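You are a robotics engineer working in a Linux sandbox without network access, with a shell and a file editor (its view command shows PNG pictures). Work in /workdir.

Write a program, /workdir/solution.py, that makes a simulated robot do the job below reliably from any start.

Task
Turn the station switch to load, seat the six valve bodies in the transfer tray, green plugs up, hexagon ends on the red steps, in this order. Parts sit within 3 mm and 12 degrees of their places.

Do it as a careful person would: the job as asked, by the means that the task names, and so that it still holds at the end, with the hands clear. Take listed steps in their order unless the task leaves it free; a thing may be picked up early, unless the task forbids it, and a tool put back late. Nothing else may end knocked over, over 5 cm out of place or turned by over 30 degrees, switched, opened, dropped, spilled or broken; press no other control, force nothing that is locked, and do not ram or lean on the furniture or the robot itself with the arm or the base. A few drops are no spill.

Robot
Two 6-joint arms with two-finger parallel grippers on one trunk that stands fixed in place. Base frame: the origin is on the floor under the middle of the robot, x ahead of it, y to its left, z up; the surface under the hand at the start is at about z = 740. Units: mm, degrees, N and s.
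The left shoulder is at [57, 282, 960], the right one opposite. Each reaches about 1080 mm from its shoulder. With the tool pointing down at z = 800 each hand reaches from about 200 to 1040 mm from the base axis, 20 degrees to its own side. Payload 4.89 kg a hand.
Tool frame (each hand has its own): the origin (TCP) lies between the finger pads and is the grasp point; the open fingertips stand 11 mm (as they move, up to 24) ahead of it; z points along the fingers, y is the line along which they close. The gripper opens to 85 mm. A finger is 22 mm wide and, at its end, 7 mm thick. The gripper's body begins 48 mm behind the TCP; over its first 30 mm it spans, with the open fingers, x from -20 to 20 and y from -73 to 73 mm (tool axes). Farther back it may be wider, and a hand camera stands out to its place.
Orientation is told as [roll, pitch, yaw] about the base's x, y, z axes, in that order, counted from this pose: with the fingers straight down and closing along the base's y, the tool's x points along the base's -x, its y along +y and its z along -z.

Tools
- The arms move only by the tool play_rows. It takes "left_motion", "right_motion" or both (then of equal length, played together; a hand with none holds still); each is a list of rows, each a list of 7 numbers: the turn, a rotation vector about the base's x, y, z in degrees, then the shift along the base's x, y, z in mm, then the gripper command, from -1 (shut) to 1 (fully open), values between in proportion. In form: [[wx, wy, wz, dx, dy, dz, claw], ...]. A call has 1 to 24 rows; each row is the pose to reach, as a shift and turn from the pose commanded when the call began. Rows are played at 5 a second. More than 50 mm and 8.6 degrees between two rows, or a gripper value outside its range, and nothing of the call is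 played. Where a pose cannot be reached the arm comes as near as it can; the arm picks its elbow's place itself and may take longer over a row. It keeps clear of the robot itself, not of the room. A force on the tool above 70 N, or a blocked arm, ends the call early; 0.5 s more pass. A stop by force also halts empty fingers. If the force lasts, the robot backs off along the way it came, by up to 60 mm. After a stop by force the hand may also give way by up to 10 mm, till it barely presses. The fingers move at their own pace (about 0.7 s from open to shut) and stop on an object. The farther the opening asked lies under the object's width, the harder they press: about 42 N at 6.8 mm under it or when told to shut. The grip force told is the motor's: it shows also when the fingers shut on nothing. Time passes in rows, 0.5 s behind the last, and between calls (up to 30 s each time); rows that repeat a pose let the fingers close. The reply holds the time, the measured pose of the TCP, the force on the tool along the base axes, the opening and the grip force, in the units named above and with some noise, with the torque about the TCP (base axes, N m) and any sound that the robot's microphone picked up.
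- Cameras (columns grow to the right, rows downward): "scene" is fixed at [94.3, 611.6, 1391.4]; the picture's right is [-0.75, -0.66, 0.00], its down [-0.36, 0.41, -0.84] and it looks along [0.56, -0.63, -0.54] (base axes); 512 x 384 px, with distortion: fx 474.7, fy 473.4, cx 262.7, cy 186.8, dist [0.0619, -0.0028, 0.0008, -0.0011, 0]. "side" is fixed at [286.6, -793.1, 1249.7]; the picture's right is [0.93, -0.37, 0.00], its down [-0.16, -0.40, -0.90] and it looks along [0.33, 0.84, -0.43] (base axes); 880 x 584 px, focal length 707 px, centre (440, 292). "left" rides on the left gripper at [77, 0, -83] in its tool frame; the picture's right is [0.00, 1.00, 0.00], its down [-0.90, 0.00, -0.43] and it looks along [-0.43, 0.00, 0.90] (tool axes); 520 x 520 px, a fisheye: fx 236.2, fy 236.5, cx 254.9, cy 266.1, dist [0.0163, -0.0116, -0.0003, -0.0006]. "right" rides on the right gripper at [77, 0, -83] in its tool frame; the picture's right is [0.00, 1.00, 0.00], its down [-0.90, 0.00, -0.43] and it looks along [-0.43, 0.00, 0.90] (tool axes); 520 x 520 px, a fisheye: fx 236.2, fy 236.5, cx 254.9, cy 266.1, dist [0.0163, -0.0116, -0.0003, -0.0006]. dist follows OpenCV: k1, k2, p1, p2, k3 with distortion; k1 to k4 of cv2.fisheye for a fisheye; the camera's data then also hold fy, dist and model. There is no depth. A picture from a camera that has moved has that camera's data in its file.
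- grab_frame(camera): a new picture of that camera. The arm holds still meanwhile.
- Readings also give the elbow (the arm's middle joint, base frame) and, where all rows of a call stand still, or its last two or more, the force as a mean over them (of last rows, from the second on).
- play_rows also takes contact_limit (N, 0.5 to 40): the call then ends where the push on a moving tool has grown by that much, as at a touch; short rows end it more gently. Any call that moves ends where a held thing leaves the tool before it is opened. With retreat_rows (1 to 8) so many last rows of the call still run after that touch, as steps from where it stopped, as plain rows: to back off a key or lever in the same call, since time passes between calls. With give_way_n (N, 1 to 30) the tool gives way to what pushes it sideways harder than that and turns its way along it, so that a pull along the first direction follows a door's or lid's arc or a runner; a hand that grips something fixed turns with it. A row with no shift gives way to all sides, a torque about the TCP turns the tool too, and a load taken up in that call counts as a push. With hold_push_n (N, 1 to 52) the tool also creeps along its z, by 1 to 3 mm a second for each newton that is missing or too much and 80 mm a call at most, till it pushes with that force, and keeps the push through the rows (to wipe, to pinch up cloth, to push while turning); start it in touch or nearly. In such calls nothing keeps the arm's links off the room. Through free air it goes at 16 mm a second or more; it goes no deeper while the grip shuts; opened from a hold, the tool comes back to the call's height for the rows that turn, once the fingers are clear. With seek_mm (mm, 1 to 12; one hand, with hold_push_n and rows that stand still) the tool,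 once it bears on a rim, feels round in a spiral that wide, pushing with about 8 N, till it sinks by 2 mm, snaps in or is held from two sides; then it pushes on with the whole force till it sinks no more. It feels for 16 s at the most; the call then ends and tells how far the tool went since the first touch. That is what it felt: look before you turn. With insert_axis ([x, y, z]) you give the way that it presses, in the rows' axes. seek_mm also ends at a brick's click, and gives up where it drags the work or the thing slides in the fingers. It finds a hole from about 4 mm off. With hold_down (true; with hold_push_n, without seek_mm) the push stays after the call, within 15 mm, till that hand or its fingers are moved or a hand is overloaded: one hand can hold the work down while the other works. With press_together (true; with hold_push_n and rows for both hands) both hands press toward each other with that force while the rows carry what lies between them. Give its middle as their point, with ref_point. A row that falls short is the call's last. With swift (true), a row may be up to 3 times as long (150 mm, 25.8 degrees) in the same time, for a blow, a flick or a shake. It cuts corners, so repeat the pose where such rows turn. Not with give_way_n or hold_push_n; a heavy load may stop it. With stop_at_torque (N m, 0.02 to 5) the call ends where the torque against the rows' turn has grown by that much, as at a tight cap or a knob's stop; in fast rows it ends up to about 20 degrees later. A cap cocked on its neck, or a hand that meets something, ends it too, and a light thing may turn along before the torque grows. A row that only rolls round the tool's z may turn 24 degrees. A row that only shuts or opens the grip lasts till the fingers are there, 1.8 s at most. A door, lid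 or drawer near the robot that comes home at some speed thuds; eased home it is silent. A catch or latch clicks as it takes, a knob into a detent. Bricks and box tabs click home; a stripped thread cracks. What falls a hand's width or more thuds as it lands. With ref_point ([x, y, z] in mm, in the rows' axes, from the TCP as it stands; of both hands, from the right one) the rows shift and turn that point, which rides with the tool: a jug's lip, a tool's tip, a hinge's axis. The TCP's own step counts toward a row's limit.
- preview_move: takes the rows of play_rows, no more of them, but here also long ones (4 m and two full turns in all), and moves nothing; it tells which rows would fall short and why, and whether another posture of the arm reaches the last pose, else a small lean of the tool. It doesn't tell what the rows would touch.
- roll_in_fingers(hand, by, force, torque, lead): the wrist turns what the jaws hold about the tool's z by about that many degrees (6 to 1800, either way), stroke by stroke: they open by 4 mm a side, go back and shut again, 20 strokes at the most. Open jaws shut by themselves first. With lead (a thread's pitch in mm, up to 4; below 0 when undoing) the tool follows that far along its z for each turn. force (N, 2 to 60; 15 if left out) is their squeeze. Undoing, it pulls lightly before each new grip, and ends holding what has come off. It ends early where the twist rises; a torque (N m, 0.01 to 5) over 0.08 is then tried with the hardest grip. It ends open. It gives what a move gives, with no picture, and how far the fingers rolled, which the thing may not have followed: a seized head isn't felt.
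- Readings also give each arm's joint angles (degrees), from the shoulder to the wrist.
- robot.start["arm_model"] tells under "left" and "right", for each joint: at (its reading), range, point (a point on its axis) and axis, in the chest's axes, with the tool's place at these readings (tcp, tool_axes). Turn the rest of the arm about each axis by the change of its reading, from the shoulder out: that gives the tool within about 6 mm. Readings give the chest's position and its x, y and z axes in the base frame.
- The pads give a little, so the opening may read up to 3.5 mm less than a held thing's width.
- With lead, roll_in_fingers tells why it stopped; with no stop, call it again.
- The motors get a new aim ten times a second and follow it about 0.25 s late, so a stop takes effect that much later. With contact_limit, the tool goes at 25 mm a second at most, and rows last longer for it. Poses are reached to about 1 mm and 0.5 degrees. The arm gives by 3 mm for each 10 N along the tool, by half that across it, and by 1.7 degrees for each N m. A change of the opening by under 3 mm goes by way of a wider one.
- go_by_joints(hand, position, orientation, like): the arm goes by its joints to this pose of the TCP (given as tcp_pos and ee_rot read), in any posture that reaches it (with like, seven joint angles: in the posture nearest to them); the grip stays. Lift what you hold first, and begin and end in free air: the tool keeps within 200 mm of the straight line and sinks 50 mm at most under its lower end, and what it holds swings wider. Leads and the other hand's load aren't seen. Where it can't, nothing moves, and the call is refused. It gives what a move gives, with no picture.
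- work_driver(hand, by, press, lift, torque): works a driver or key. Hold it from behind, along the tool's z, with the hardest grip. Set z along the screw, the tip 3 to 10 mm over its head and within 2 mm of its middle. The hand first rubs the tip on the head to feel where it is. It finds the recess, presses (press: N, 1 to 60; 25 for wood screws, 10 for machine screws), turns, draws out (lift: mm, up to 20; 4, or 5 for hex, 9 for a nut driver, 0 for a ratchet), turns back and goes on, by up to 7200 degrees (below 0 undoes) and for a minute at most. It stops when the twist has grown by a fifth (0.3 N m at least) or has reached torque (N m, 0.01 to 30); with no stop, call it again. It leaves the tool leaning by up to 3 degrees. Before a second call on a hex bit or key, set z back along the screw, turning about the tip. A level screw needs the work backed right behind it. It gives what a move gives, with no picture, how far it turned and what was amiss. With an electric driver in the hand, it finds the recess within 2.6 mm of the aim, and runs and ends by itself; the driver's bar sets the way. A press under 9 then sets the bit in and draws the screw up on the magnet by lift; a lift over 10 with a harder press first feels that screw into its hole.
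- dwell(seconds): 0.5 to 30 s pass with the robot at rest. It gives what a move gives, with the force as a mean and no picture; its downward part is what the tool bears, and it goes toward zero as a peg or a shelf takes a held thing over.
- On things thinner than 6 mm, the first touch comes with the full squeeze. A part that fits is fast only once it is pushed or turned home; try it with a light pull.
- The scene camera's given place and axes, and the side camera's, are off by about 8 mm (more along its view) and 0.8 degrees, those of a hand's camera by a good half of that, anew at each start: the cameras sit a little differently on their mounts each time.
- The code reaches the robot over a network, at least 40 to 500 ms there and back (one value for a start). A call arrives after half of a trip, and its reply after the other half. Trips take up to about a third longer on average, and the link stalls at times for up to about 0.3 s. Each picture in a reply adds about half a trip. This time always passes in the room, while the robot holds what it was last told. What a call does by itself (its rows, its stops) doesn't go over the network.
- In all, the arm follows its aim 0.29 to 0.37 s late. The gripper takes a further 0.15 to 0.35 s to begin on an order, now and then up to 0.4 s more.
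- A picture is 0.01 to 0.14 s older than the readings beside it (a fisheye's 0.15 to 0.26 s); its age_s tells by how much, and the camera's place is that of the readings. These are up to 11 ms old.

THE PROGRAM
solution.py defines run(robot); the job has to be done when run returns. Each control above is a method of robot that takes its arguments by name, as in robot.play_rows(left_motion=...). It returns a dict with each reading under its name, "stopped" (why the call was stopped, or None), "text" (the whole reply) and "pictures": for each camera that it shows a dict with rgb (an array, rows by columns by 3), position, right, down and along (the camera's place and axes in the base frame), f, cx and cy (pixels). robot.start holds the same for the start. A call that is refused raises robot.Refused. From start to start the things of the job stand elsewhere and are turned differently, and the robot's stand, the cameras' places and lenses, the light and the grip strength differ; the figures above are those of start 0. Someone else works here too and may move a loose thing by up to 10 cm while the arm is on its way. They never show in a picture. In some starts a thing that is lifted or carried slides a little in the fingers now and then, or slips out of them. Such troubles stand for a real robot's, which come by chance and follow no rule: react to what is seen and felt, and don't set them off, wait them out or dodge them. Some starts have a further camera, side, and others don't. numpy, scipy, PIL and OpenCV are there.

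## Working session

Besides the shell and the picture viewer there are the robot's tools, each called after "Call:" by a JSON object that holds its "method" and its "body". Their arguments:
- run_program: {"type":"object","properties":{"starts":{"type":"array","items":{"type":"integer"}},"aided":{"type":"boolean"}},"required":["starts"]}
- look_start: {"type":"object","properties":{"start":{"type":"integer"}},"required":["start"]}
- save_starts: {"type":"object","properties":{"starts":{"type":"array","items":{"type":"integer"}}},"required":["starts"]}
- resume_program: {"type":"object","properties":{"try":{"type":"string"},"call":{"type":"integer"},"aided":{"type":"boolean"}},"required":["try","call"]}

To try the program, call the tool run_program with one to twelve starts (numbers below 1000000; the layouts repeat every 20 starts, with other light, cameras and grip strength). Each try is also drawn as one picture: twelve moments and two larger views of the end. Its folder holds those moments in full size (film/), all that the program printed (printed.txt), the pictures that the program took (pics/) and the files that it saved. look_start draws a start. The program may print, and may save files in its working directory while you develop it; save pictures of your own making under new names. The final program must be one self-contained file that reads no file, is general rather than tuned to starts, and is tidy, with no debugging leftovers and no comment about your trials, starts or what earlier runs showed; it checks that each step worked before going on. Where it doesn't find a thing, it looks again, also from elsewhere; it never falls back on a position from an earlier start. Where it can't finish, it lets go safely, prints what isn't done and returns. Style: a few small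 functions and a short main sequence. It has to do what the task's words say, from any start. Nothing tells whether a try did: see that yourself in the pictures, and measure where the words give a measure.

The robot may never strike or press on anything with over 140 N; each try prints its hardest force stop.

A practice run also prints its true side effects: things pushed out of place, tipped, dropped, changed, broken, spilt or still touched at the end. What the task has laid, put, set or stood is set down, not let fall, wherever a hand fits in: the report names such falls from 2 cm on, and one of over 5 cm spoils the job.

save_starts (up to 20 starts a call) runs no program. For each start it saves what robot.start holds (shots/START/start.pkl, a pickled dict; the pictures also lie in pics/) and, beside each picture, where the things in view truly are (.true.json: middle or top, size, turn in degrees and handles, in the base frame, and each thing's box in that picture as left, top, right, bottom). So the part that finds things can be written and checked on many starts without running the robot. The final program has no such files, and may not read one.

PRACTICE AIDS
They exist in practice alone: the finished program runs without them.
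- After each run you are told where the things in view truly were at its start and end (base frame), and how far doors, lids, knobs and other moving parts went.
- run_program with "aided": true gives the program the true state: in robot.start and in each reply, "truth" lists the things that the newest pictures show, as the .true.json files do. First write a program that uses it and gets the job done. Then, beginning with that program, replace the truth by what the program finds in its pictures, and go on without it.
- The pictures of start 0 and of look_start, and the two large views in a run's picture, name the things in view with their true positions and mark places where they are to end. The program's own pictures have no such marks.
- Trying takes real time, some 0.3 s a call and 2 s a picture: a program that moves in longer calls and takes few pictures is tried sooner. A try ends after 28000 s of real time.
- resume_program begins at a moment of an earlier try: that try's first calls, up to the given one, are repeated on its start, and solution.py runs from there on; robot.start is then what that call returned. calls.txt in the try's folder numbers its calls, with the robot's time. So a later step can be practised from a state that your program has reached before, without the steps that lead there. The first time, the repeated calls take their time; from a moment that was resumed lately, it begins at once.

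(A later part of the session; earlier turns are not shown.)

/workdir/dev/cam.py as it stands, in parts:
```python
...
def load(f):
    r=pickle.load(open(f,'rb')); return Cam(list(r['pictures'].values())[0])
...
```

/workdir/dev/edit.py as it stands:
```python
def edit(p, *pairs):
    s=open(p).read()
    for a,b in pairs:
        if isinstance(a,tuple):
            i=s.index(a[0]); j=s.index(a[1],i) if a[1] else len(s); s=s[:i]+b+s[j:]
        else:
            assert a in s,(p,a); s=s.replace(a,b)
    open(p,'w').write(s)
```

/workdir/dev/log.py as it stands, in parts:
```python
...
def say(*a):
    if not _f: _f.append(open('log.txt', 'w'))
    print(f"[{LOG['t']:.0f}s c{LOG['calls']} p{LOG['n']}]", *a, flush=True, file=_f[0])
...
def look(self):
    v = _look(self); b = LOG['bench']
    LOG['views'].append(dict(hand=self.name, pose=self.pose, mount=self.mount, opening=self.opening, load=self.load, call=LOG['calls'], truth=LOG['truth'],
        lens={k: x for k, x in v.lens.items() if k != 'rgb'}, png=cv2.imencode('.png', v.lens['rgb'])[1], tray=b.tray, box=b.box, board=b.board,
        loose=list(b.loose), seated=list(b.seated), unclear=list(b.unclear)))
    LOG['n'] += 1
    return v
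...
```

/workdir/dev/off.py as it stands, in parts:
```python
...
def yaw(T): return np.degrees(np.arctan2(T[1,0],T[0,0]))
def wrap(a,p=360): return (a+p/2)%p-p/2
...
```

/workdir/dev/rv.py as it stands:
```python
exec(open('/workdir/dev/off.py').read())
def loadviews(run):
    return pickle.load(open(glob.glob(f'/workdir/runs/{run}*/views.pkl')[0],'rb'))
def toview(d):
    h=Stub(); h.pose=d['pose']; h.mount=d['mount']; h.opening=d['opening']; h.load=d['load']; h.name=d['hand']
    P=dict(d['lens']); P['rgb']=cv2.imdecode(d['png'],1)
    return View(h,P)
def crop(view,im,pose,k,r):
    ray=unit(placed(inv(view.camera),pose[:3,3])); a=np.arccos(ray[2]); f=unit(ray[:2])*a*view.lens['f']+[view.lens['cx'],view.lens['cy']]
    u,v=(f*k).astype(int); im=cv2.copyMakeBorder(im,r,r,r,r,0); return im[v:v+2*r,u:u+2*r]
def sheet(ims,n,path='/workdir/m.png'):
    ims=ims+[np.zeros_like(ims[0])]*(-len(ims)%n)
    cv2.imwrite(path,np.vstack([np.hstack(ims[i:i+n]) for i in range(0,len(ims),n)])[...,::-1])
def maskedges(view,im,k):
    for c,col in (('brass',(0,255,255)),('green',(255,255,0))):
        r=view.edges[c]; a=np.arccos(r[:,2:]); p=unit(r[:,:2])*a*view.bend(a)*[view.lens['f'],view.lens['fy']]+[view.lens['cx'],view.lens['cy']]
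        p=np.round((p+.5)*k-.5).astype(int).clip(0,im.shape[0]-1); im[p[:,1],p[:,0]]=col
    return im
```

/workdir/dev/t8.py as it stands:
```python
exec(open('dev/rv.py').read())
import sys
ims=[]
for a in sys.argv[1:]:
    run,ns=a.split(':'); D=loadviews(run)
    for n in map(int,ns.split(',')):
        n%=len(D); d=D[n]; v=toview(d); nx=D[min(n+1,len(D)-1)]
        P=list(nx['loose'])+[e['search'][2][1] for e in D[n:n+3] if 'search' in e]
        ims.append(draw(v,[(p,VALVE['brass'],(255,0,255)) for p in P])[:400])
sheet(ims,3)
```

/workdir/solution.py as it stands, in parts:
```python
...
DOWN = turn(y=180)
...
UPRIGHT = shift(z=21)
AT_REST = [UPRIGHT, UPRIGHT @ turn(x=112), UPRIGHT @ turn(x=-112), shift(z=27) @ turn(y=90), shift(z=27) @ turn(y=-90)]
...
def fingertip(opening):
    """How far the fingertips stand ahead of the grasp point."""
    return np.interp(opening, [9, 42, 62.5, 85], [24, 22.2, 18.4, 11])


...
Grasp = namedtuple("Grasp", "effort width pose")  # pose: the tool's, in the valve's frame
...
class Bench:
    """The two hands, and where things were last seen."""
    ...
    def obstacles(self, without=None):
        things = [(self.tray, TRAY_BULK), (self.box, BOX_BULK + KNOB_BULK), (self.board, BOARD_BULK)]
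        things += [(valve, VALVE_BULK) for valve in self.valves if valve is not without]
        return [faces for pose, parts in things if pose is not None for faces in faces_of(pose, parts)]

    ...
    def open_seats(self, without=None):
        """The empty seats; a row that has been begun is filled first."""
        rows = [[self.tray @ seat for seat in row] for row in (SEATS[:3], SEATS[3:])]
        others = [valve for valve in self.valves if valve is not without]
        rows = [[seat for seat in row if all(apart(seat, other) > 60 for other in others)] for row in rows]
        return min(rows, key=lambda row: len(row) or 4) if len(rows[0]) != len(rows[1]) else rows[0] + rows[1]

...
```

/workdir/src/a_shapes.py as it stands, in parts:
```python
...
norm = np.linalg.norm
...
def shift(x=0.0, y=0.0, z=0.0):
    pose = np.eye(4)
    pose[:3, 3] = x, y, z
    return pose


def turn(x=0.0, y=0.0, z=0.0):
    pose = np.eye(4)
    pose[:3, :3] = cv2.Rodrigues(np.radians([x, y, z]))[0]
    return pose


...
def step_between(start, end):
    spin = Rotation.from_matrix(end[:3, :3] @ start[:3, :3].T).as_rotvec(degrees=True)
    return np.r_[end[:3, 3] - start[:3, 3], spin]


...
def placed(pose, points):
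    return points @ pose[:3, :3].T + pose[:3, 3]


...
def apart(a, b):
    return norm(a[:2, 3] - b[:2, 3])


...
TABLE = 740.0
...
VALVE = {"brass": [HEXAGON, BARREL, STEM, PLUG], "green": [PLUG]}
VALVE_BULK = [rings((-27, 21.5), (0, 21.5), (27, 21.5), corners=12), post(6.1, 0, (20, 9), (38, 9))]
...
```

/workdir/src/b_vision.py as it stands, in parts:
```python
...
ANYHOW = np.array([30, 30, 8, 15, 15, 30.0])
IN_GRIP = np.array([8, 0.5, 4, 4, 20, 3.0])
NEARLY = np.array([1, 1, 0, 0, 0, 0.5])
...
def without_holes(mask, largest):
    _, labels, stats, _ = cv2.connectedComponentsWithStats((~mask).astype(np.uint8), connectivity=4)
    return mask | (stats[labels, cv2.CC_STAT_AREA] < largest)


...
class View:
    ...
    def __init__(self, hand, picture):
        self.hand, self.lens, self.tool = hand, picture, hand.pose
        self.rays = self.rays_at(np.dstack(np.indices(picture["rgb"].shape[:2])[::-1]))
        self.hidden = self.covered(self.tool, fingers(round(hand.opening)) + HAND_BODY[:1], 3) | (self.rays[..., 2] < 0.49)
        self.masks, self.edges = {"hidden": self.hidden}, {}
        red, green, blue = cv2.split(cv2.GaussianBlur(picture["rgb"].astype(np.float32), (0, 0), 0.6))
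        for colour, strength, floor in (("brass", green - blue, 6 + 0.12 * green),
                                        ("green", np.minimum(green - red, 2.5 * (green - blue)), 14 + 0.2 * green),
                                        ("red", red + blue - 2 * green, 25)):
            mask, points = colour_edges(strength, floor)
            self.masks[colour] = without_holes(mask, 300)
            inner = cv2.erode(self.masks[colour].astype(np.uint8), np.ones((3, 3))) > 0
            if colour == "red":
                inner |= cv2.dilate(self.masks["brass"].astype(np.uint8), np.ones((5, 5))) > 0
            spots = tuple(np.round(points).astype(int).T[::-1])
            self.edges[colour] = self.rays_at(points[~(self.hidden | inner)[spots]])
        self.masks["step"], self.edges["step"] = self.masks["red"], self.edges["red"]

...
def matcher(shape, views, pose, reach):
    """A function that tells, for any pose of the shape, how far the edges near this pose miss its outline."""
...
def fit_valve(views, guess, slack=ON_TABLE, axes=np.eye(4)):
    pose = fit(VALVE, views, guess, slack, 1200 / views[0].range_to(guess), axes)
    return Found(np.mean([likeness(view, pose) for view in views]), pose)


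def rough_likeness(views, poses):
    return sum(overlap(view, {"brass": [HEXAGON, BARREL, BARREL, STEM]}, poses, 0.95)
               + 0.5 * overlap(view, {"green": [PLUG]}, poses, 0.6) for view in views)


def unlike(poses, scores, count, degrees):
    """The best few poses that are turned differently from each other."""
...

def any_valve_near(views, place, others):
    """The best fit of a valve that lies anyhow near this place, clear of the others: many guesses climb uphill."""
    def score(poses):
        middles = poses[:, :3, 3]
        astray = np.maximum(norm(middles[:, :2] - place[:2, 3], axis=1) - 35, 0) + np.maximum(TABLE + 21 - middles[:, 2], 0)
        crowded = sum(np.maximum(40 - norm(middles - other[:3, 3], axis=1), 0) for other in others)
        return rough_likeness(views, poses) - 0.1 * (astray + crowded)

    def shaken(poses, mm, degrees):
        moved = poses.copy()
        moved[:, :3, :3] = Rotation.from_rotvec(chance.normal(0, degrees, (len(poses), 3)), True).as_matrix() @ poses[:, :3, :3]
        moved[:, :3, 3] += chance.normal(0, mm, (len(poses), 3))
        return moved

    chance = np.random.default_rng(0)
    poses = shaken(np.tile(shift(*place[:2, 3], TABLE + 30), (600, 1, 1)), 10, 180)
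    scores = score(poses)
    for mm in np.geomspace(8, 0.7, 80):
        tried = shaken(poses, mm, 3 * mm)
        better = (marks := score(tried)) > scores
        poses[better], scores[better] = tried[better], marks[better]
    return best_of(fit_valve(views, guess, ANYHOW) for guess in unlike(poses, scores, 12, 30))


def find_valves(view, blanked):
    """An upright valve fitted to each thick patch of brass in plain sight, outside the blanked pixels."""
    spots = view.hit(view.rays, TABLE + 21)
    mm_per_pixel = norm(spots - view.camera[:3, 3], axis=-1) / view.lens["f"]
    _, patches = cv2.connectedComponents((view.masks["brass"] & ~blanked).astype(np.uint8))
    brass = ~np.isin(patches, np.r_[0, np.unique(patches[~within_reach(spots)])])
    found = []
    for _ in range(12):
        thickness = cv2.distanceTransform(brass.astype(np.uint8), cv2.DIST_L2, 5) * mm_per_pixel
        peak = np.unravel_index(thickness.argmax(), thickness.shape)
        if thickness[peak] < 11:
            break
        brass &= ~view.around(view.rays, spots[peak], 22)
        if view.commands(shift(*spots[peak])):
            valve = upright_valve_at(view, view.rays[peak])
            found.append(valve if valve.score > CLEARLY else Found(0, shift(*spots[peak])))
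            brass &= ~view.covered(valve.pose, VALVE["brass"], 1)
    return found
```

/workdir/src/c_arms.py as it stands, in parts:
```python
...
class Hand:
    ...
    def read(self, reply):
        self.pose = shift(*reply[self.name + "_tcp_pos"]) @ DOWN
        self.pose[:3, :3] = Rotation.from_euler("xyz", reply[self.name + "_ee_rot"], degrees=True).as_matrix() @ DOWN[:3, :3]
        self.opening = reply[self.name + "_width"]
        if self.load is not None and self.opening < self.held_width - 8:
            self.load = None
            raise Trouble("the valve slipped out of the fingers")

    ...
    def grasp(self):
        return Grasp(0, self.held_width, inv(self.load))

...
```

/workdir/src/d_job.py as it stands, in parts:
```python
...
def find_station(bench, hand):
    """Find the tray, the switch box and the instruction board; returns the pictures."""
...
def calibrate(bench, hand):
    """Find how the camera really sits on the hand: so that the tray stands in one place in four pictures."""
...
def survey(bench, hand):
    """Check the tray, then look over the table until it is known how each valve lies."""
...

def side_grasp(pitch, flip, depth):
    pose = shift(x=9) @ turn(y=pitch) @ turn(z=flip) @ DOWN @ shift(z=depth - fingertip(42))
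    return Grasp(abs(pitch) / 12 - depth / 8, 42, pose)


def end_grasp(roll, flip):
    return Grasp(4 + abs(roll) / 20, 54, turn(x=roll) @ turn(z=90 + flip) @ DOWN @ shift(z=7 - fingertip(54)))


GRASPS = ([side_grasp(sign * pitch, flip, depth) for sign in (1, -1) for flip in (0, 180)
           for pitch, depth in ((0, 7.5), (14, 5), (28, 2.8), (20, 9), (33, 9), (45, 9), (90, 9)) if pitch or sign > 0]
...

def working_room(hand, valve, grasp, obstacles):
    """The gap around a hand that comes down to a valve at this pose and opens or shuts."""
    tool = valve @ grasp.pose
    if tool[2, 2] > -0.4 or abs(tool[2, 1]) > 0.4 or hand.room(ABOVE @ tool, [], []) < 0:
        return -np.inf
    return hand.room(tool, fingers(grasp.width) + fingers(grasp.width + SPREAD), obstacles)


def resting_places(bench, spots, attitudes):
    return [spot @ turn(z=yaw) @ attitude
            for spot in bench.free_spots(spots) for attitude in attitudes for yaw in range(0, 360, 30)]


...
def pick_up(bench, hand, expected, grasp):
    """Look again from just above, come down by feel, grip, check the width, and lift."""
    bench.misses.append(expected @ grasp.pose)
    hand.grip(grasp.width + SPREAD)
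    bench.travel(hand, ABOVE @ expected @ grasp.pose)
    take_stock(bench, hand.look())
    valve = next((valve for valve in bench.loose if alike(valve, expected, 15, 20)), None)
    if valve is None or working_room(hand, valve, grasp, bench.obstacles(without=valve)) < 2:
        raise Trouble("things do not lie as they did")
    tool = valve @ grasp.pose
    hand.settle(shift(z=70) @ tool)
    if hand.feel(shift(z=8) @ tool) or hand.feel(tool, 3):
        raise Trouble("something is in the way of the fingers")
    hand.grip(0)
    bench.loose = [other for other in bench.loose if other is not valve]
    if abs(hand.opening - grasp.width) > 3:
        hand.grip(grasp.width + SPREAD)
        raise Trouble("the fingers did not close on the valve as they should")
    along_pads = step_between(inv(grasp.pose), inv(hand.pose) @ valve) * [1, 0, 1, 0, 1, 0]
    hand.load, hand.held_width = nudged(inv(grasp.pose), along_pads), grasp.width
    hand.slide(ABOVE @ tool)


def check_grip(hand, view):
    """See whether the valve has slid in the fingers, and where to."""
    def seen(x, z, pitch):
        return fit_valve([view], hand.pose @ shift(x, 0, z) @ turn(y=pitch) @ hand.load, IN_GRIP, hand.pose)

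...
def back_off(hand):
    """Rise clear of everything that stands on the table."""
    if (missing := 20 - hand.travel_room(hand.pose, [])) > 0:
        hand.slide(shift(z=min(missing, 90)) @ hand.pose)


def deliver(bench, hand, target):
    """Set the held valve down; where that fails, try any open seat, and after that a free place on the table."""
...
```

View /workdir/m.png

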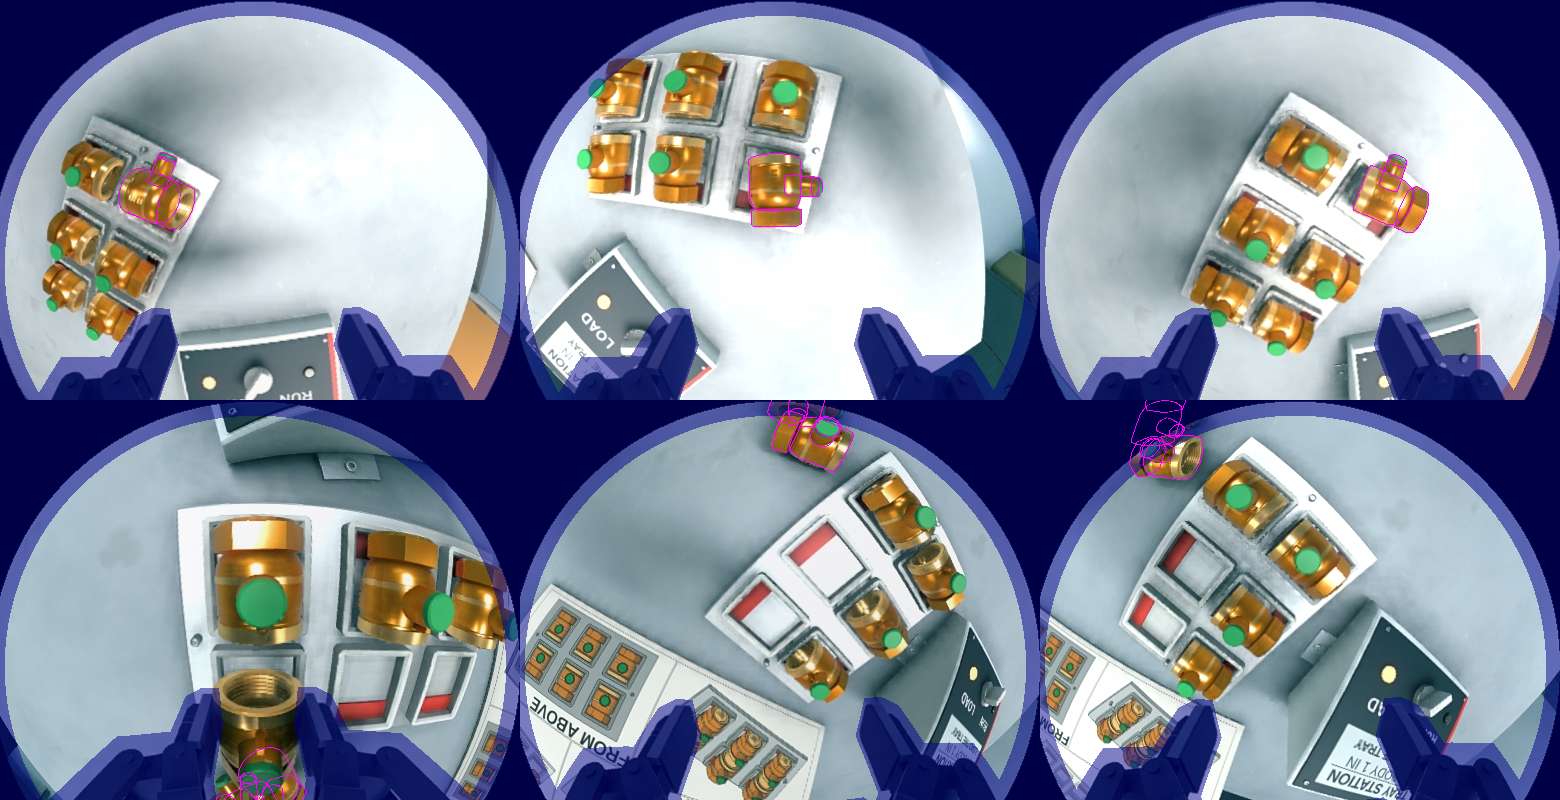

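```bash
cd /workdir && grep -B4 -A8 "held up" runs/012_start5/log.txt | cut -c1-260; sed -n 388,396p runs/012_start5/calls.txt | cut -c1-250; grep -B6 -A6 "cannot be put" runs/012_start4/log.txt | cut -c1-220
```

```text
[743s c387 p81] take_stock seated 5 unclear [] loose (491.5,236.0,761.0 y71.9 t168.3) err[ 6.  -1.3 -5.4] dy0.9 tt112 cpu 0.2
[743s c387 p81] check_tray tray (663.0,143.6,740.0 y135.1 t0.0) true [663.0, 143.0] 135.0 seated [-0.   0.7 -0.6 -0.3 -0.4 -0.2] [ 0.4 -0.1 -0.7  0.  -0.6  1.2] [ 0.1  0.5 -0.3  0.5 -0.7  1. ] [-0.3 -0.3  0.3 -0.4  0.2  1.2] [ 0.4  0.7 -0.1 -0.3 -0.1  0.1] n5 
[743s c387 p81] plan right valve (491.5,236.0,761.0 y71.9 t168.3) grasp w54 tilt112 -> (600.0,-80.0,761.0 y0.0 t112.0) cpu 0.7
[756s c391 p82] take_stock seated 5 unclear [] loose (492.0,235.4,761.0 y69.4 t168.3) err[ 6.4 -1.9 -5.4] dy-1.6 tt112 cpu 0.2
[759s c393 p82] pick_up TROUBLE the arm was held up
[770s c400 p84] take_stock seated 5 unclear [] loose (491.2,235.9,761.0 y71.8 t168.3) err[ 5.6 -1.4 -5.4] dy0.8 tt112 cpu 0.2
[770s c400 p84] check_tray tray (662.8,143.6,740.0 y135.2 t0.0) true [663.0, 143.0] 135.0 seated [-0.   0.8 -0.9 -0.5 -0.4 -0.5] [ 0.3 -0.2 -1.  -0.  -0.6  1.4] [ 0.1  0.4 -0.5  0.4 -0.7  1.6] [-0.3 -0.3  0.  -0.5  0.3  1.2] [ 0.2  0.6 -0.4 -0.2  0.   0. ] n5 
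[770s c400 p84] plan right valve (491.2,235.9,761.0 y71.8 t168.3) grasp w54 tilt112 -> (600.0,-80.0,761.0 y0.0 t112.0) cpu 0.6
[781s c404 p85] take_stock seated 5 unclear [] loose (492.0,235.3,761.0 y69.4 t168.3) err[ 6.4 -2.  -5.4] dy-1.6 tt112 cpu 0.2
[789s c409 p85] pick_up TROUBLE the fingers did not close on the valve as they should
[801s c417 p87] take_stock seated 5 unclear [[492.0, 241.0]] loose  cpu 0.4
[801s c417 p87] check_tray tray (662.9,143.5,740.0 y135.2 t0.0) true [663.0, 143.0] 135.0 seated [-0.1  0.8 -0.7 -0.2 -0.2 -0.1] [ 0.4 -0.  -0.9  0.3 -0.5  0.7] [ 0.2  0.7 -0.2  0.8 -0.7  1.3] [-0.2 -0.4  0.3 -0.5  0.2  0.7] [ 0.3  0.7 -0.2 -0.3  0.1  0.2] n5 
[824s c427 p90] any_valve_near at [491.6 241. ] score 0.84 (491.0,236.0,760.9 y70.5 t110.4) err[-0.5  0.6 -0. ] dy-0.5 tt112 each [0.84, 0.86, 0.82] cpu 9.8
388 749.5 s play_rows
389 754.3 s play_rows
390 755.5 s dwell
391 755.7 s grab_frame
392 757.2 s play_rows
393 758.9 s dwell
394 760.3 s play_rows
395 765.0 s play_rows
396 766.1 s dwell
[623s c296 p65] take_stock seated 3 unclear [[742.0, -204.0]] loose (659.2,-146.3,770.4 y-103.1 t142.7) err[ 0.  -0.4 -0.4] dy-0.1 tt143 (514.8,21.4,760.0 y134.7 t59.5) err[-0.  -0.5 -0.6] dy-0.3 tt60 cpu 0.3
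[638s c305 p68] any_valve_near at [ 741.6 -204.5] score 0.62 (731.7,-201.4,766.3 y26.9 t89.4) err[ 0.3  0.3 -0.6] dy147.9 tt90 each [0.84, 0.6, 0.42] cpu 8.7
[638s c305 p68] plan right valve (731.7,-201.4,766.3 y26.9 t89.4) grasp w42 tilt28 -> (674.1,-3.2,771.0 y56.6 t0.0) cpu 0.2
[657s c310 p69] take_stock seated 3 unclear [] loose (659.2,-146.3,770.4 y-103.1 t142.7) err[ 0.  -0.4 -0.4] dy-0.1 tt143 (514.8,21.4,760.0 y134.7 t59.5) err[-0.  -0.5 -0.6] dy-0.3 tt60 (732.5,-200.2,766.3 y26.8 t89.4) e
[668s c315 p69] pick_up width 41.8 cpu 0.5
[675s c318 p70] check_grip fit [ 0.4  0.7  0.9 -1.4  5.4 -0.8] 0.76 w41.8 change [ 0.4  0.7  0.9 -1.4  5.4 -0.8] like 0.76 err[-0.  -1.  -2.4] dy0.9 tt1 cpu 0.4
[675s c318 p70] set_down TROUBLE the valve cannot be put where it was meant to go
[691s c323 p71] check_grip fit [-0.3 -0.6 -1.8  1.2 -5.4  0.5] 0.84 w41.8 change [-0.3 -0.6 -1.8  1.2 -5.4  0.5] like 0.84 err[ 0.2 -0.6 -0.4] dy-0.1 tt5 cpu 0.3
[691s c323 p71] take_stock seated 3 unclear [[316.0, 122.0]] loose (659.2,-146.3,770.4 y-103.1 t142.7) err[ 0.  -0.4 -0.4] dy-0.1 tt143 (514.8,21.4,760.0 y134.7 t59.5) err[-0.  -0.5 -0.6] dy-0.3 tt60 cpu 0.3
[698s c327 p72] check_grip fit [ 0.1  0.  -0.5  0.2 -0.6  0.8] 0.84 w41.8 change [0. 0. 0. 0. 0. 0.] like 0.78 err[-0.3 -0.4 -0.9] dy-0.1 tt1 cpu 0.3
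[705s c329 p72]     press (480.0,-160.0,760.5 y-0.1 t0.1) w 41.8
[708s c331 p72] set_down tray (756.8,-14.6,740.0 y146.6 t0.0) true [757.0, -14.0] 147.0 cpu 1.7
[723s c339 p74] take_stock seated 3 unclear [[316.0, 122.0]] loose (659.2,-146.3,770.4 y-103.1 t142.7) err[ 0.  -0.4 -0.4] dy-0.1 tt143 (514.8,21.4,760.0 y134.7 t59.5) err[-0.  -0.5 -0.6] dy-0.3 tt60 (480.0,-160.0,761.0 
```

```bash
cd /workdir && python3 dev/t8.py 012_start4:70,74,75 012_start5:81,82,84
```

```text
(no output)
```

View /workdir/m.png

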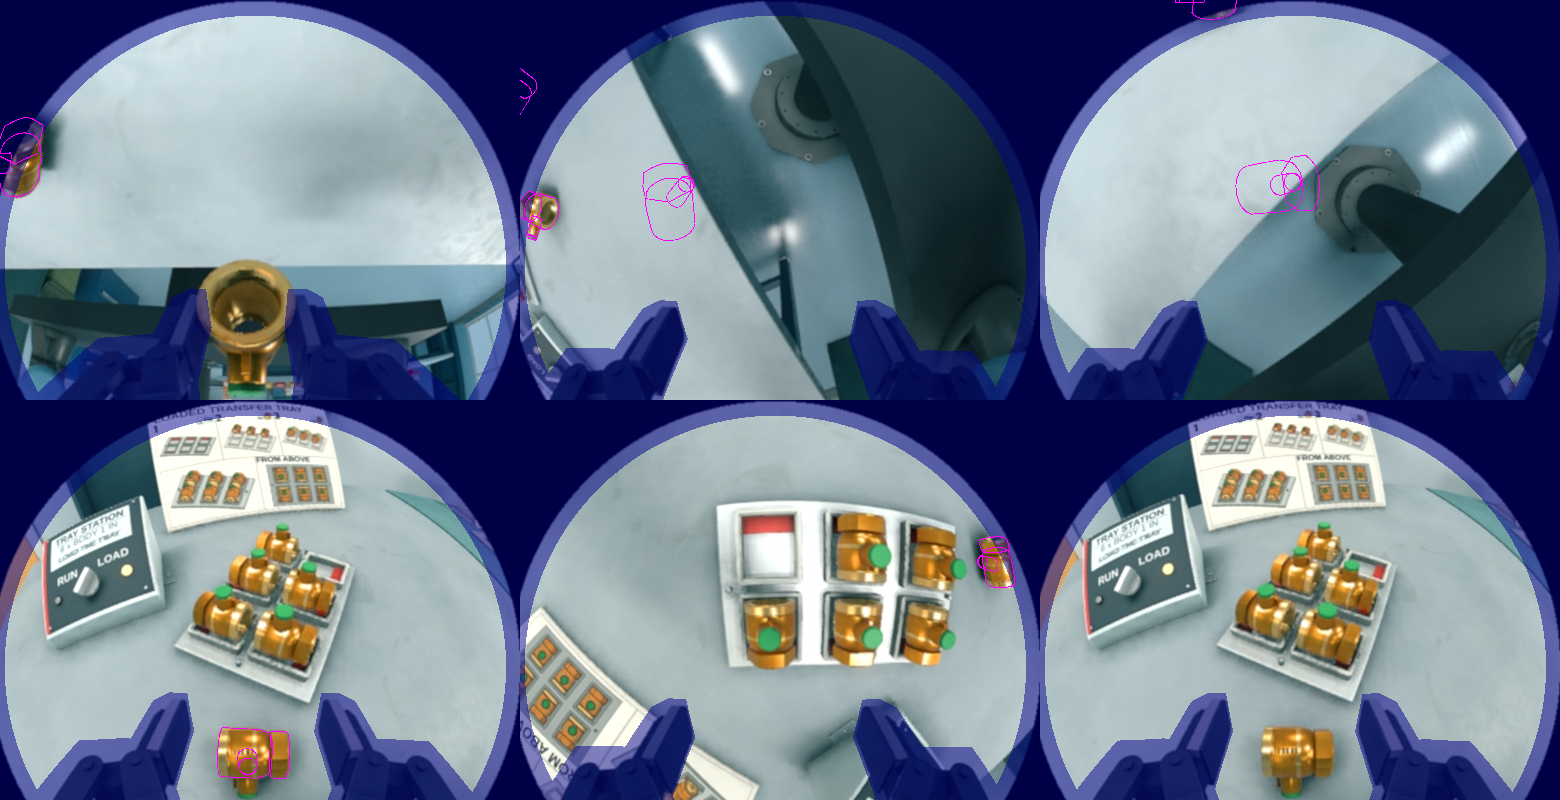

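```bash
cd /workdir && cat > dev/t10.py <<'E'
exec(open('dev/rv.py').read())
import sys
from multiprocessing import Pool
def case(a):
    ds,name=a; V=[toview(d) for d in ds]; place,others,old=ds[-1]['search']; t0=time.time()
    f=any_valve_near(V,place,others); T=f.pose; c=placed(T,np.array([0,0,8.5]))
    tr=[t for d in ds for t in d['truth'] or [] if 'valve' in t['name']]
    if not tr: return f'{name} {f.score:.2f} old {old[0]:.2f} diff {step_between(old[1],T)}'
    t=min(tr,key=lambda t:norm(c-t['centre'])); tilt=np.degrees(np.arccos(T[2,2])); e=norm(c-t['centre'])
    dy=wrap(yaw(T)-t['yaw']) if abs(T[2,0])<.9 else 0
    bad=e>2 or abs(tilt-t['tilt'])>5 or abs(dy)>5
    return f"{'BAD' if bad else 'ok '} {name} {f.score:.2f} e{e:.1f} tilt {tilt:.0f}/{t['tilt']} dy{dy:.0f} {time.time()-t0:.0f}s"
C=[]
for r in sorted(glob.glob('runs/*/views.pkl')):
    if not any(r.startswith('runs/'+a) for a in sys.argv[1:]): continue
    D=pickle.load(open(r,'rb')); seen=[]
    for n,d in enumerate(D):
        if 'search' in d and sum(apart(d['search'][0],s)<3 for s in seen)<1:
            seen.append(d['search'][0]); C.append((D[n-2:n+1],f'{r[5:-10]}:{n}'))
with Pool(2) as p: R=p.map(case,C,1)
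for a,b in zip(R[::2],R[1::2]+['']): print(a.ljust(70),b)
E
python3 - <<'E'
exec(open('/workdir/dev/edit.py').read())
edit('/workdir/src/b_vision.py',
(('def any_valve_near','def find_valves'),'''def sunk(poses):
    """How far valves at these poses would reach into the table."""
    heights = poses[..., 2, :3] @ np.vstack(VALVE_BULK).T + poses[..., 2, 3:]
    return np.maximum(TABLE - 2 - heights.min(-1), 0)


def any_valve_near(views, place, others):
    """The best fit of a valve that lies anyhow near this place, clear of the others: many guesses climb uphill."""
    def score(poses):
        astray = np.maximum(norm(poses[:, :2, 3] - place[:2, 3], axis=1) - 35, 0)
        crowded = sum(np.maximum(40 - norm(poses[:, :3, 3] - other[:3, 3], axis=1), 0) for other in others)
        return rough_likeness(views, poses) - 0.1 * (astray + crowded + sunk(poses))

    def shaken(poses, mm, degrees):
        moved = poses.copy()
        moved[:, :3, :3] = Rotation.from_rotvec(chance.normal(0, degrees, (len(poses), 3)), True).as_matrix() @ poses[:, :3, :3]
        moved[:, :3, 3] += chance.normal(0, mm, (len(poses), 3))
        return moved

    def merit(valve):
        explained = sum((abs(miss) < 1).sum() for miss in [misses(valve.pose)]) / max(len(misses(valve.pose)), 1)
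        return valve.score + explained - 0.05 * sunk(valve.pose)

    chance = np.random.default_rng(0)
    poses = shaken(np.tile(shift(*place[:2, 3], TABLE + 30), (400, 1, 1)), 10, 180)
    scores = score(poses)
    for mm in np.geomspace(8, 0.7, 70):
        tried = shaken(poses, mm, 3 * mm)
        better = (marks := score(tried)) > scores
        poses[better], scores[better] = tried[better], marks[better]
    misses = matcher(VALVE, views, poses[scores.argmax()], 12)
    best = max((fit_valve(views, guess, ANYHOW) for guess in unlike(poses, scores, 8, 30)), key=merit)
    turned = np.array([best.pose @ turn(z=flip) @ turn(x=roll) for flip in (0, 180) for roll in range(0, 360, 20)])
    return max([best] + [fit_valve(views, guess, ANYHOW) for guess in unlike(turned, score(turned), 8, 30)], key=merit)


'''),
('without_holes(mask, 300)','without_holes(mask, 1200)'))
E
time python3 dev/t10.py 012
```

```text
ok  012_start2:17 0.85 e1.1 tilt 1/0 dy0 12s                           ok  012_start2:33 0.78 e0.8 tilt 103/104 dy-1 12s
ok  012_start2:39 0.81 e1.0 tilt 105/104 dy-0 11s                      ok  012_start2:43 0.82 e0.9 tilt 110/112 dy-0 12s
ok  012_start2:84 0.84 e0.8 tilt 111/112 dy-0 12s                      ok  012_start2:95 0.72 e1.1 tilt 90/90 dy0 12s
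ok  012_start2:105 0.87 e1.1 tilt 60/60 dy-0 11s                       ok  012_start4:16 0.84 e0.8 tilt 0/0 dy0 12s
ok  012_start4:35 0.83 e0.6 tilt 7/6 dy1 11s                           ok  012_start4:47 0.86 e0.5 tilt 143/143 dy-0 13s
ok  012_start4:60 0.87 e0.8 tilt 59/60 dy-0 12s                        ok  012_start4:67 0.68 e0.6 tilt 89/90 dy0 13s
BAD 012_start4:76 -0.50 e227.3 tilt 141/60 dy-56 12s                   ok  012_start5:17 0.88 e0.5 tilt 0/0 dy0 12s
ok  012_start5:38 0.84 e0.9 tilt 0/1 dy-0 13s                          ok  012_start5:44 0.84 e0.7 tilt 110/112 dy-1 12s
ok  012_start5:53 0.81 e0.6 tilt 110/112 dy0 13s                       ok  012_start5:59 0.83 e0.4 tilt 13/13 dy0 12s
ok  012_start5:65 0.84 e0.5 tilt 19/19 dy-0 11s                        ok  012_start6:20 0.82 e0.5 tilt 110/112 dy-0 11s
real	2m9.112s
user	4m10.606s
sys	0m1.687s
```

```bash
cd /workdir && python3 - <<'E'
exec(open('/workdir/dev/edit.py').read())
edit('/workdir/src/b_vision.py',
('''        explained = sum((abs(miss) < 1).sum() for miss in [misses(valve.pose)]) / max(len(misses(valve.pose)), 1)
        return valve.score + explained - 0.05 * sunk(valve.pose)
''','''        on_outline = abs(misses(valve.pose)) < 1
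        return valve.score + on_outline.sum() / (1 + len(on_outline)) - 0.05 * sunk(valve.pose)
'''))
edit('/workdir/src/d_job.py',
('''GRASPS = (''','''def stem_grasp(spin, pitch, depth):
    pose = shift(6.1, 0, 33) @ turn(z=spin) @ turn(y=pitch) @ DOWN @ shift(z=depth - fingertip(17))
    return Grasp(6 + abs(pitch) / 12, 17, pose)


def hexagon_grasp(roll, pitch, flip):
    pose = shift(x=-17) @ turn(x=roll) @ turn(y=pitch) @ turn(z=flip) @ DOWN @ shift(z=7 - fingertip(41))
    return Grasp(10 + abs(pitch) / 12, 41, pose)


GRASPS = ('''))
E
cat > dev/e9.py <<'E'

def _run(robot):
    bench=Bench(robot); h=bench.right
    find_station(bench,bench.left); calibrate(bench,h); survey(bench,h)
    def attempt(name, grasps, targets):
        for v in bench.loose:
            ob=bench.obstacles(without=v)
            for g in grasps:
                if working_room(h,v,g,ob)>3:
                    for t in targets(v):
                        if working_room(h,t,g,ob)>3:
                            say('TEST',name)
                            try:
                                pick_up(bench,h,v,g); check_grip(h,h.look()); deliver(bench,h,t)
                            except Trouble as e: say('TEST failed',e); back_off(h)
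                            survey(bench,h); return
        say('TEST none',name)
    seats=lambda v: bench.open_seats(without=v)
    table=lambda A: lambda v: resting_places(bench,8,A)
    attempt('hex0',[hexagon_grasp(0,0,f) for f in (0,180)],table([UPRIGHT]))
    attempt('hex0 p-25',[hexagon_grasp(0,-25,f) for f in (0,180)],table([UPRIGHT]))
    attempt('hex0 p25',[hexagon_grasp(0,25,f) for f in (0,180)],table([UPRIGHT]))
    attempt('stem0',[stem_grasp(s,0,9.5) for s in (0,180)],seats)
    attempt('stem90',[stem_grasp(s,0,9.5) for s in (90,270)],seats)
    attempt('stem45 p35',[stem_grasp(s,35,5) for s in (45,135,225,315)],seats)
    for k in range(3):
        attempt('roll',[end_grasp(r,f) for r in (50,-50,62,-62) for f in (0,180)],table(AT_REST[1:3]))
        keep=bench.loose; bench.loose=sorted(keep,key=lambda v:v[2,2])
        r=(90,120,105)[k]
        attempt(f'hex{r}',[hexagon_grasp(s*r,0,f) for s in (1,-1) for f in (0,180)],table(AT_REST[1:3]))
        bench.loose=sorted(bench.loose,key=lambda v:-v[2,2])
    attempt('stem180 p35',[stem_grasp(s,35,5) for s in (0,180)],seats)
E
cat src/*.py dev/log.py dev/e9.py > solution.py
```

```text
(no output)
```

Call:
{"method": "run_program", "body": {"starts": [10], "aided": true}}

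```text
start 10: the program ran to its end; ended at 806 s after 431 calls; force stops 0; side effects: none; picture: runs/013_start10/film.png
truly, at the start (base frame, mm): station switch middle [788.0, 235.0, 806.0], turned to -40.0 degrees (shut -40.0, open 40.0); transfer tray middle [699.0, 21.0, 751.0], turned 149.0 degrees; plugged valve body middle [927.0, -324.0, 769.0], turned -10.0 degrees; plugged valve body middle [702.0, -178.0, 769.0], turned -18.0 degrees; plugged valve body middle [800.0, -457.0, 769.0], turned -151.0 degrees; plugged valve body middle [863.0, -196.0, 769.0], turned 80.0 degrees; plugged valve body middle [717.0, -339.0, 769.0], turned -116.0 degrees; plugged valve body middle [933.0, -17.0, 769.0], turned -145.0 degrees
truly, at the end (base frame, mm): station switch middle [788.0, 235.0, 806.0], turned to -40.0 degrees (shut -40.0, open 40.0); transfer tray middle [699.0, 21.0, 751.0], turned 149.0 degrees; plugged valve body middle [653.0, 91.0, 779.0], turned -120.0 degrees; plugged valve body middle [718.0, 52.0, 779.0], turned -121.0 degrees; plugged valve body middle [722.0, -249.0, 758.0], turned 1.0 degrees; plugged valve body middle [560.0, -267.0, 758.0], turned 2.0 degrees; plugged valve body middle [784.0, 14.0, 779.0], turned -120.0 degrees; plugged valve body middle [561.0, -112.0, 758.0], turned 2.0 degrees; leaflet middle [1086.0, -115.0, 873.0], turned -91.0 degrees
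truly, parts that move: station switch turns from -40 (shut) to 40 (open) degrees: -40 at the start, -40 to -40 on the way, -40 at the end
```

```bash
cd /workdir && grep -E "TEST|TROUBLE|pick_up|check_grip|press|stopped" runs/013_start10/log.txt | sed 's/cpu.*//; s/change \[0. 0. 0. 0. 0. 0.\]//; s/^\[[0-9]*s c[0-9]* /[/; s/; the commanded pose[^[]*//; s/change \[[^]]*\]/CH/' | cut -c1-150; grep check_tray runs/013_start10/log.txt | tail -1
```

```text
[p8] TEST hex0
[p9] pick_up width 43.2 
[p10] check_grip fit [-0.6  0.2  1.2  0.3  0.1 -0.4] 0.77 w43.2  like 0.72 err[ 0.5  0.1 -0.2] dy-0.7 tt0 
[p11] check_grip fit [-0.2  0.2  0.5  0.4 -0.2 -0.4] 0.71 w43.2  like 0.68 err[-1.3  0.2  0. ] dy-0.2 tt0 
[p12] check_grip fit [-0.   0.2  0.4  0.4 -0.3 -0.5] 0.75 w43.2  like 0.70 err[-1.3  0.2 -0.1] dy-0.2 tt0 
[p12]     press (559.9,-119.0,760.9 y0.3 t0.3) w 43.2
[p14] TEST hex0 p-25
[p15] pick_up width 43.4 
[p16] check_grip fit [-0.5  0.1  1.3  0.2 -0.5  0.2] 0.77 w43.4  like 0.71 err[ 0.2 -0.7 -0.4] dy-0.4 tt0 
[p17] check_grip fit [-0.3  0.   1.1  0.4 -0.6  0.1] 0.82 w43.4  like 0.76 err[-0.7 -0.3  0.1] dy0.1 tt0 
[p18] check_grip fit [-0.3  0.   1.1  0.4 -0.8  0.5] 0.79 w43.4  like 0.73 err[-0.9  0.5  0.5] dy0.0 tt0 
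[p18]     press (481.0,120.7,761.0 y0.0 t0.3) w 43.4
[p20] TEST hex0 p25
[p21] pick_up width 43.1 
[p22] check_grip fit [-2.1 -0.3  2.3  1.8  0.7 -2. ] 0.70 w43.1  like 0.62 err[0.5 0.3 0.4] dy-0.4 tt0 
[p23] check_grip fit [-1.7  0.1  1.5  0.9  0.1 -1.3] 0.76 w43.1  like 0.64 err[-0.7 -0.1 -0.4] dy-0.1 tt1 
[p24] check_grip fit [-2.1 -0.1  2.1  1.1  0.5 -1.3] 0.75 w43.1  like 0.63 err[-1.3 -0.1  0.5] dy-0.1 tt1 
[p24]     press (559.3,-280.5,761.0 y-0.1 t0.3) w 43.1
[p38] TEST stem0
[p39] pick_up width 17.4 
[p40] check_grip fit [-0.1  0.2  0.8  0.5 -0.3  0.1] 0.87 w17.4  like 0.82 err[-0.2  0.4  0.3] dy-0.3 tt0 
[p41] check_grip fit [ 0.1  0.3  1.1  2.1 -0.1  0. ] 0.79 w17.4  like 0.75 err[0.2 0.7 0.1] dy-0.5 tt1 
[p42] check_grip fit [0.6 0.2 0.7 1.1 0.6 0.5] 0.78 w17.4  like 0.71 err[0.1 0.8 0.5] dy-0.5 tt1 
[p42]     press [-0.3  0.3  0.3  0.2 -0.   0.1] w 17.4
[p44] TEST stem90
[p45] pick_up width 17.9 
[p46] check_grip fit [-0.3  0.1  0.6 -0.4 -0.6  0.4] 0.77 w17.9  like 0.74 err[-0.3 -1.1  0.1] dy1.1 tt0 
[p47] check_grip fit [ 1.7  0.1  0.9 -0.3  3.   1.6] 0.73 w17.9  like 0.69 err[-0.3  0.6  0.2] dy0.5 tt0 
[p48] check_grip fit [ 0.5 -0.2  0.2  0.8  0.3  1.1] 0.72 w17.9  like 0.69 err[-0.3  0.1  0.4] dy0.5 tt0 
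[p48]     press [-0.2  0.1  0.2 -0.  -0.   0.1] w 17.9
[p50] TEST stem45 p35
[p51] pick_up width 17.5 
[p52] check_grip fit [ 0.5  0.4  1.2 -1.1 -0.   0.4] 0.95 w17.5  like 0.70 err[-0.8  0.2  0.3] dy1.2 tt1 
[p53] check_grip fit [13.  -0.3  9.   4.7 28.7 -7.1] 0.84 w17.3 CH like 0.84 err[ 0.7 -0.7 -1.4] dy-0.7 tt29 
[p54] check_grip fit [ 0.4 -0.  -0.   0.2  0.5 -0.7] 0.89 w17.3  like 0.85 err[ 0.4 -0.4 -1.6] dy-0.7 tt1 
[p54]     press [-0.6  0.2 -1.3 -0.1  0.1 -0.1] w 17.3
[p56] TEST roll
[p57] pick_up width 53.8 
[p58] check_grip fit [ 0.6 -0.1 -1.2  1.   0.6  0. ] 0.82 w53.8  like 0.77 err[-0.5 -0.4 -0.5] dy-1.5 tt0 
[p59] check_grip fit [ 0.5 -0.  -1.1  0.7  1.   0.2] 0.66 w53.8  like 0.59 err[-0.2  0.5 -0.9] dy0.2 tt112 
[p60] check_grip fit [ 0.1  0.1 -0.8  0.9  0.8 -0.1] 0.82 w53.8  like 0.69 err[-0.3  0.5 -0.4] dy0.2 tt112 
[p60]     press (720.1,-241.0,761.0 y0.2 t111.9) w 53.8
[p62] TEST hex90
[p63] pick_up TROUBLE the fingers did not close on the valve as they should
[p63] TEST failed the fingers did not close on the valve as they should
[p69] TEST roll
[p70] pick_up width 53.9 
[p71] check_grip fit [  0.2   0.3   0.5   0.2 -17.    1.6] 0.69 w53.9 CH like 0.69 err[ 0.1 -2.  -0.6] dy-1.2 tt0 
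[p72] check_grip fit [ 0.9  0.5 -0.5 -1.3  0.8 -1.3] 0.59 w53.9 CH like 0.74 err[-0.9 -0.9  0.4] dy1.7 tt129 
[p73] check_grip fit [ 0.8 -0.3 -1.  -2.4 -1.8 -3. ] 0.81 w53.9  like 0.78 err[-0.3 -0.6 -0.3] dy1.0 tt106 
[p73]     press (560.5,-120.3,764.0 y-0.1 t112.1) w 53.9
[p78] TEST hex120
[p79] pick_up width 43.2 
[p80] check_grip fit [ -1.    0.5   2.7  12.6 -11.1   2.3] 0.70 w43.2 CH like 0.70 err[ 1.8 -0.4 -4.9] dy-3.8 tt112 
[p81] check_grip fit [ 0.2 -0.1 -0.4  0.5  1.5  0.4] 0.75 w43.2  like 0.75 err[ 1.   1.4 -4.4] dy-6.0 tt98 
[p82] check_grip fit [ 0.4 -0.1 -0.5  3.3  1.3  0.7] 0.69 w43.2  like 0.71 err[ 0.9  0.7 -4.6] dy-6.0 tt98 
[p82]     press (480.2,120.3,762.8 y-0.0 t111.9) w 43.2
[p84] TEST roll
[p85] pick_up width 53.5 
[p86] check_grip fit [ 1.6  0.4 -0.2 -7.7 -0.5 -5.2] 0.60 w53.5 CH like 0.60 err[ 0.  -1.3 -0.9] dy9.3 tt0 
[p87] check_grip fit [-0.2  0.4  0.1  2.9 -0.8  3.8] 0.65 w53.5  like 0.61 err[-0.6 -0.9  1.1] dy-4.8 tt112 
[p88] check_grip fit [ 0.   0.3 -0.3  5.5  0.5  5.2] 0.63 w53.5 CH like 0.63 err[-1.  -0.3  1.7] dy-2.4 tt112 
[p88]     press (559.9,-119.9,763.2 y-0.2 t111.9) w 53.5
[p90] TEST hex105
[p91] pick_up width 37.6 
[p92] check_grip fit [-0.3  0.1  3.   0.9 -1.5  1.1] 0.76 w37.6  like 0.54 err[-0.7 -0.2  0.8] dy-0.3 tt98 
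[p93] check_grip fit [-0.2  0.3  3.  -3.4 -0.2  0.7] 0.79 w37.6  like 0.54 err[-0.7  0.4  1.5] dy0.2 tt98 
[p94] check_grip fit [-0.2  0.6  3.6 -2.  -2.6  2.2] 0.81 w37.6 CH like 0.81 err[-0.5 -0.1 -2.5] dy-1.7 tt98 
[p94]     press (560.2,-279.5,762.3 y0.1 t112.0) w 37.6
[p96] TEST none stem180 p35
[806s c431 p96] check_tray tray (699.3,20.7,740.0 y149.4 t0.0) true [699.0, 21.0] 149.0 seated [-0.4  0.2 -0.9 -0.4 -0.4  0.1] [-0.1  0.3 -1.  -0.1 -0.3 -0.4] [ 0.1  0.5 -0.6  0.4 -0.2  1.3] n3 cpu 3.0
```

```bash
cd /workdir && python3 - <<'E'
exec(open('/workdir/dev/edit.py').read())
edit('/workdir/src/d_job.py',
(('def side_grasp','def working_room'),'''def grasp_at(frame, width, effort, pitch, depth):
    """Both ways round, the grasp that shuts along the frame's y, leaning by the pitch, with the tips so far past it."""
    return [Grasp(effort + abs(pitch) / 12, width, frame @ turn(y=lean) @ turn(z=flip) @ DOWN @ shift(z=depth - fingertip(width)))
            for lean in sorted({pitch, -pitch}) for flip in (0, 180)]


def all_grasps():
    """By the barrel, by the end faces, by the stem and by the hexagon, in the order in which they are preferred."""
    for pitch, depth in ((0, 7.5), (14, 5), (28, 2.8), (20, 9), (33, 9), (45, 9), (90, 9)):
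        yield from grasp_at(shift(x=9), 42, -depth / 8, pitch, depth)
    for roll in (0, 18, 35, 50, 62, 90, 112):
        yield from grasp_at(turn(z=90), 54, 4, roll, 7)
    for spin, (pitch, depth) in itertools.product((0, 45, 90, 135), ((0, 9.5), (35, 5))):
        yield from grasp_at(shift(6.1, 0, 33) @ turn(z=spin), 17, 5, pitch, depth)
    for roll, (pitch, depth) in itertools.product(range(0, 360, 30), ((0, 7), (25, 4), (90, 0))):
        yield from grasp_at(shift(x=-17) @ turn(x=roll), 38 if roll % 60 else 43, 10, pitch, depth)


GRASPS = list(all_grasps())


'''),
('abs(hand.opening - grasp.width) > 3:','abs(hand.opening - grasp.width) > 3 and not 36 < min(hand.opening, grasp.width) <= max(hand.opening, grasp.width) < 45:'),
)
edit('/workdir/src/b_vision.py',('IN_GRIP = np.array([8, 0.5, 4, 4, 20, 3.0])','IN_GRIP = np.array([8, 0, 4, 0, 20, 0.0])'))
E
cat dev/t4.py
```

```text
exec(open('dev/off.py').read())
class FakeRobot: pass
def mkbench(s):
    st=pickle.load(open(f'shots/{s}/start.pkl','rb')); th=things(s)
    r=FakeRobot(); r.start=st; b=Bench(r)
    v=mkview(st['pictures']['right']); b.board=locate(v,BOARD,range(-30,31,3),0)
    tt=[t for t in th if 'tray' in t['name']][0]; sw=[t for t in th if 'switch' in t['name']][0]
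    b.tray=shift(*tt['centre'][:2],740)@turn(z=tt['yaw']); b.box=shift(*sw['pivot'][:2],740)
    b.loose=[Found(1,shift(*t['centre'][:2],761)@turn(z=t['yaw'])) for t in th if 'valve' in t['name']]
    return b
if __name__=='__main__' and len(sys.argv)<2:
  for s in range(20):
    b=mkbench(s); o=f'{s} n={len(b.loose)} '; t0=time.time()
    for h in b.hands: h.pose=h.rest; h.follow=lambda path,h=h:(setattr(h,'pose',path[-1] if path else h.pose),L.append(len(path)))
    L=[]
    try:
        for k in range(14):
            if not b.loose: break
            m=plan(b); h=m.hand
            gi=[i for i,g in enumerate(GRASPS) if g is m.grasp][0]
            room=working_room(h,m.valve,m.grasp,b.obstacles(m.valve))
            tilt=np.degrees(np.arccos(-m.grasp.pose[2,2]))
            o+=f" | {h.name[0]}{'E' if m.grasp.width>50 else 's'}{tilt:.0f} r{room:.0f} {'S' if b.over_tray(m.target) else 'table'}"
            h.opening=m.grasp.width+SPREAD; b.travel(h,ABOVE@m.valve@m.grasp.pose)
            b.loose=[v for v in b.loose if v.pose is not m.valve]; h.load=inv(m.grasp.pose); h.opening=m.grasp.width
            b.travel(h,ABOVE@m.target@m.grasp.pose); h.load=None
            (b.seated if b.over_tray(m.target) else b.loose).append(Found(1,m.target))
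    except Trouble as e: o+=f' TROUBLE {e}'
    print(o,f'{time.time()-t0:.0f}s',max(L))
```

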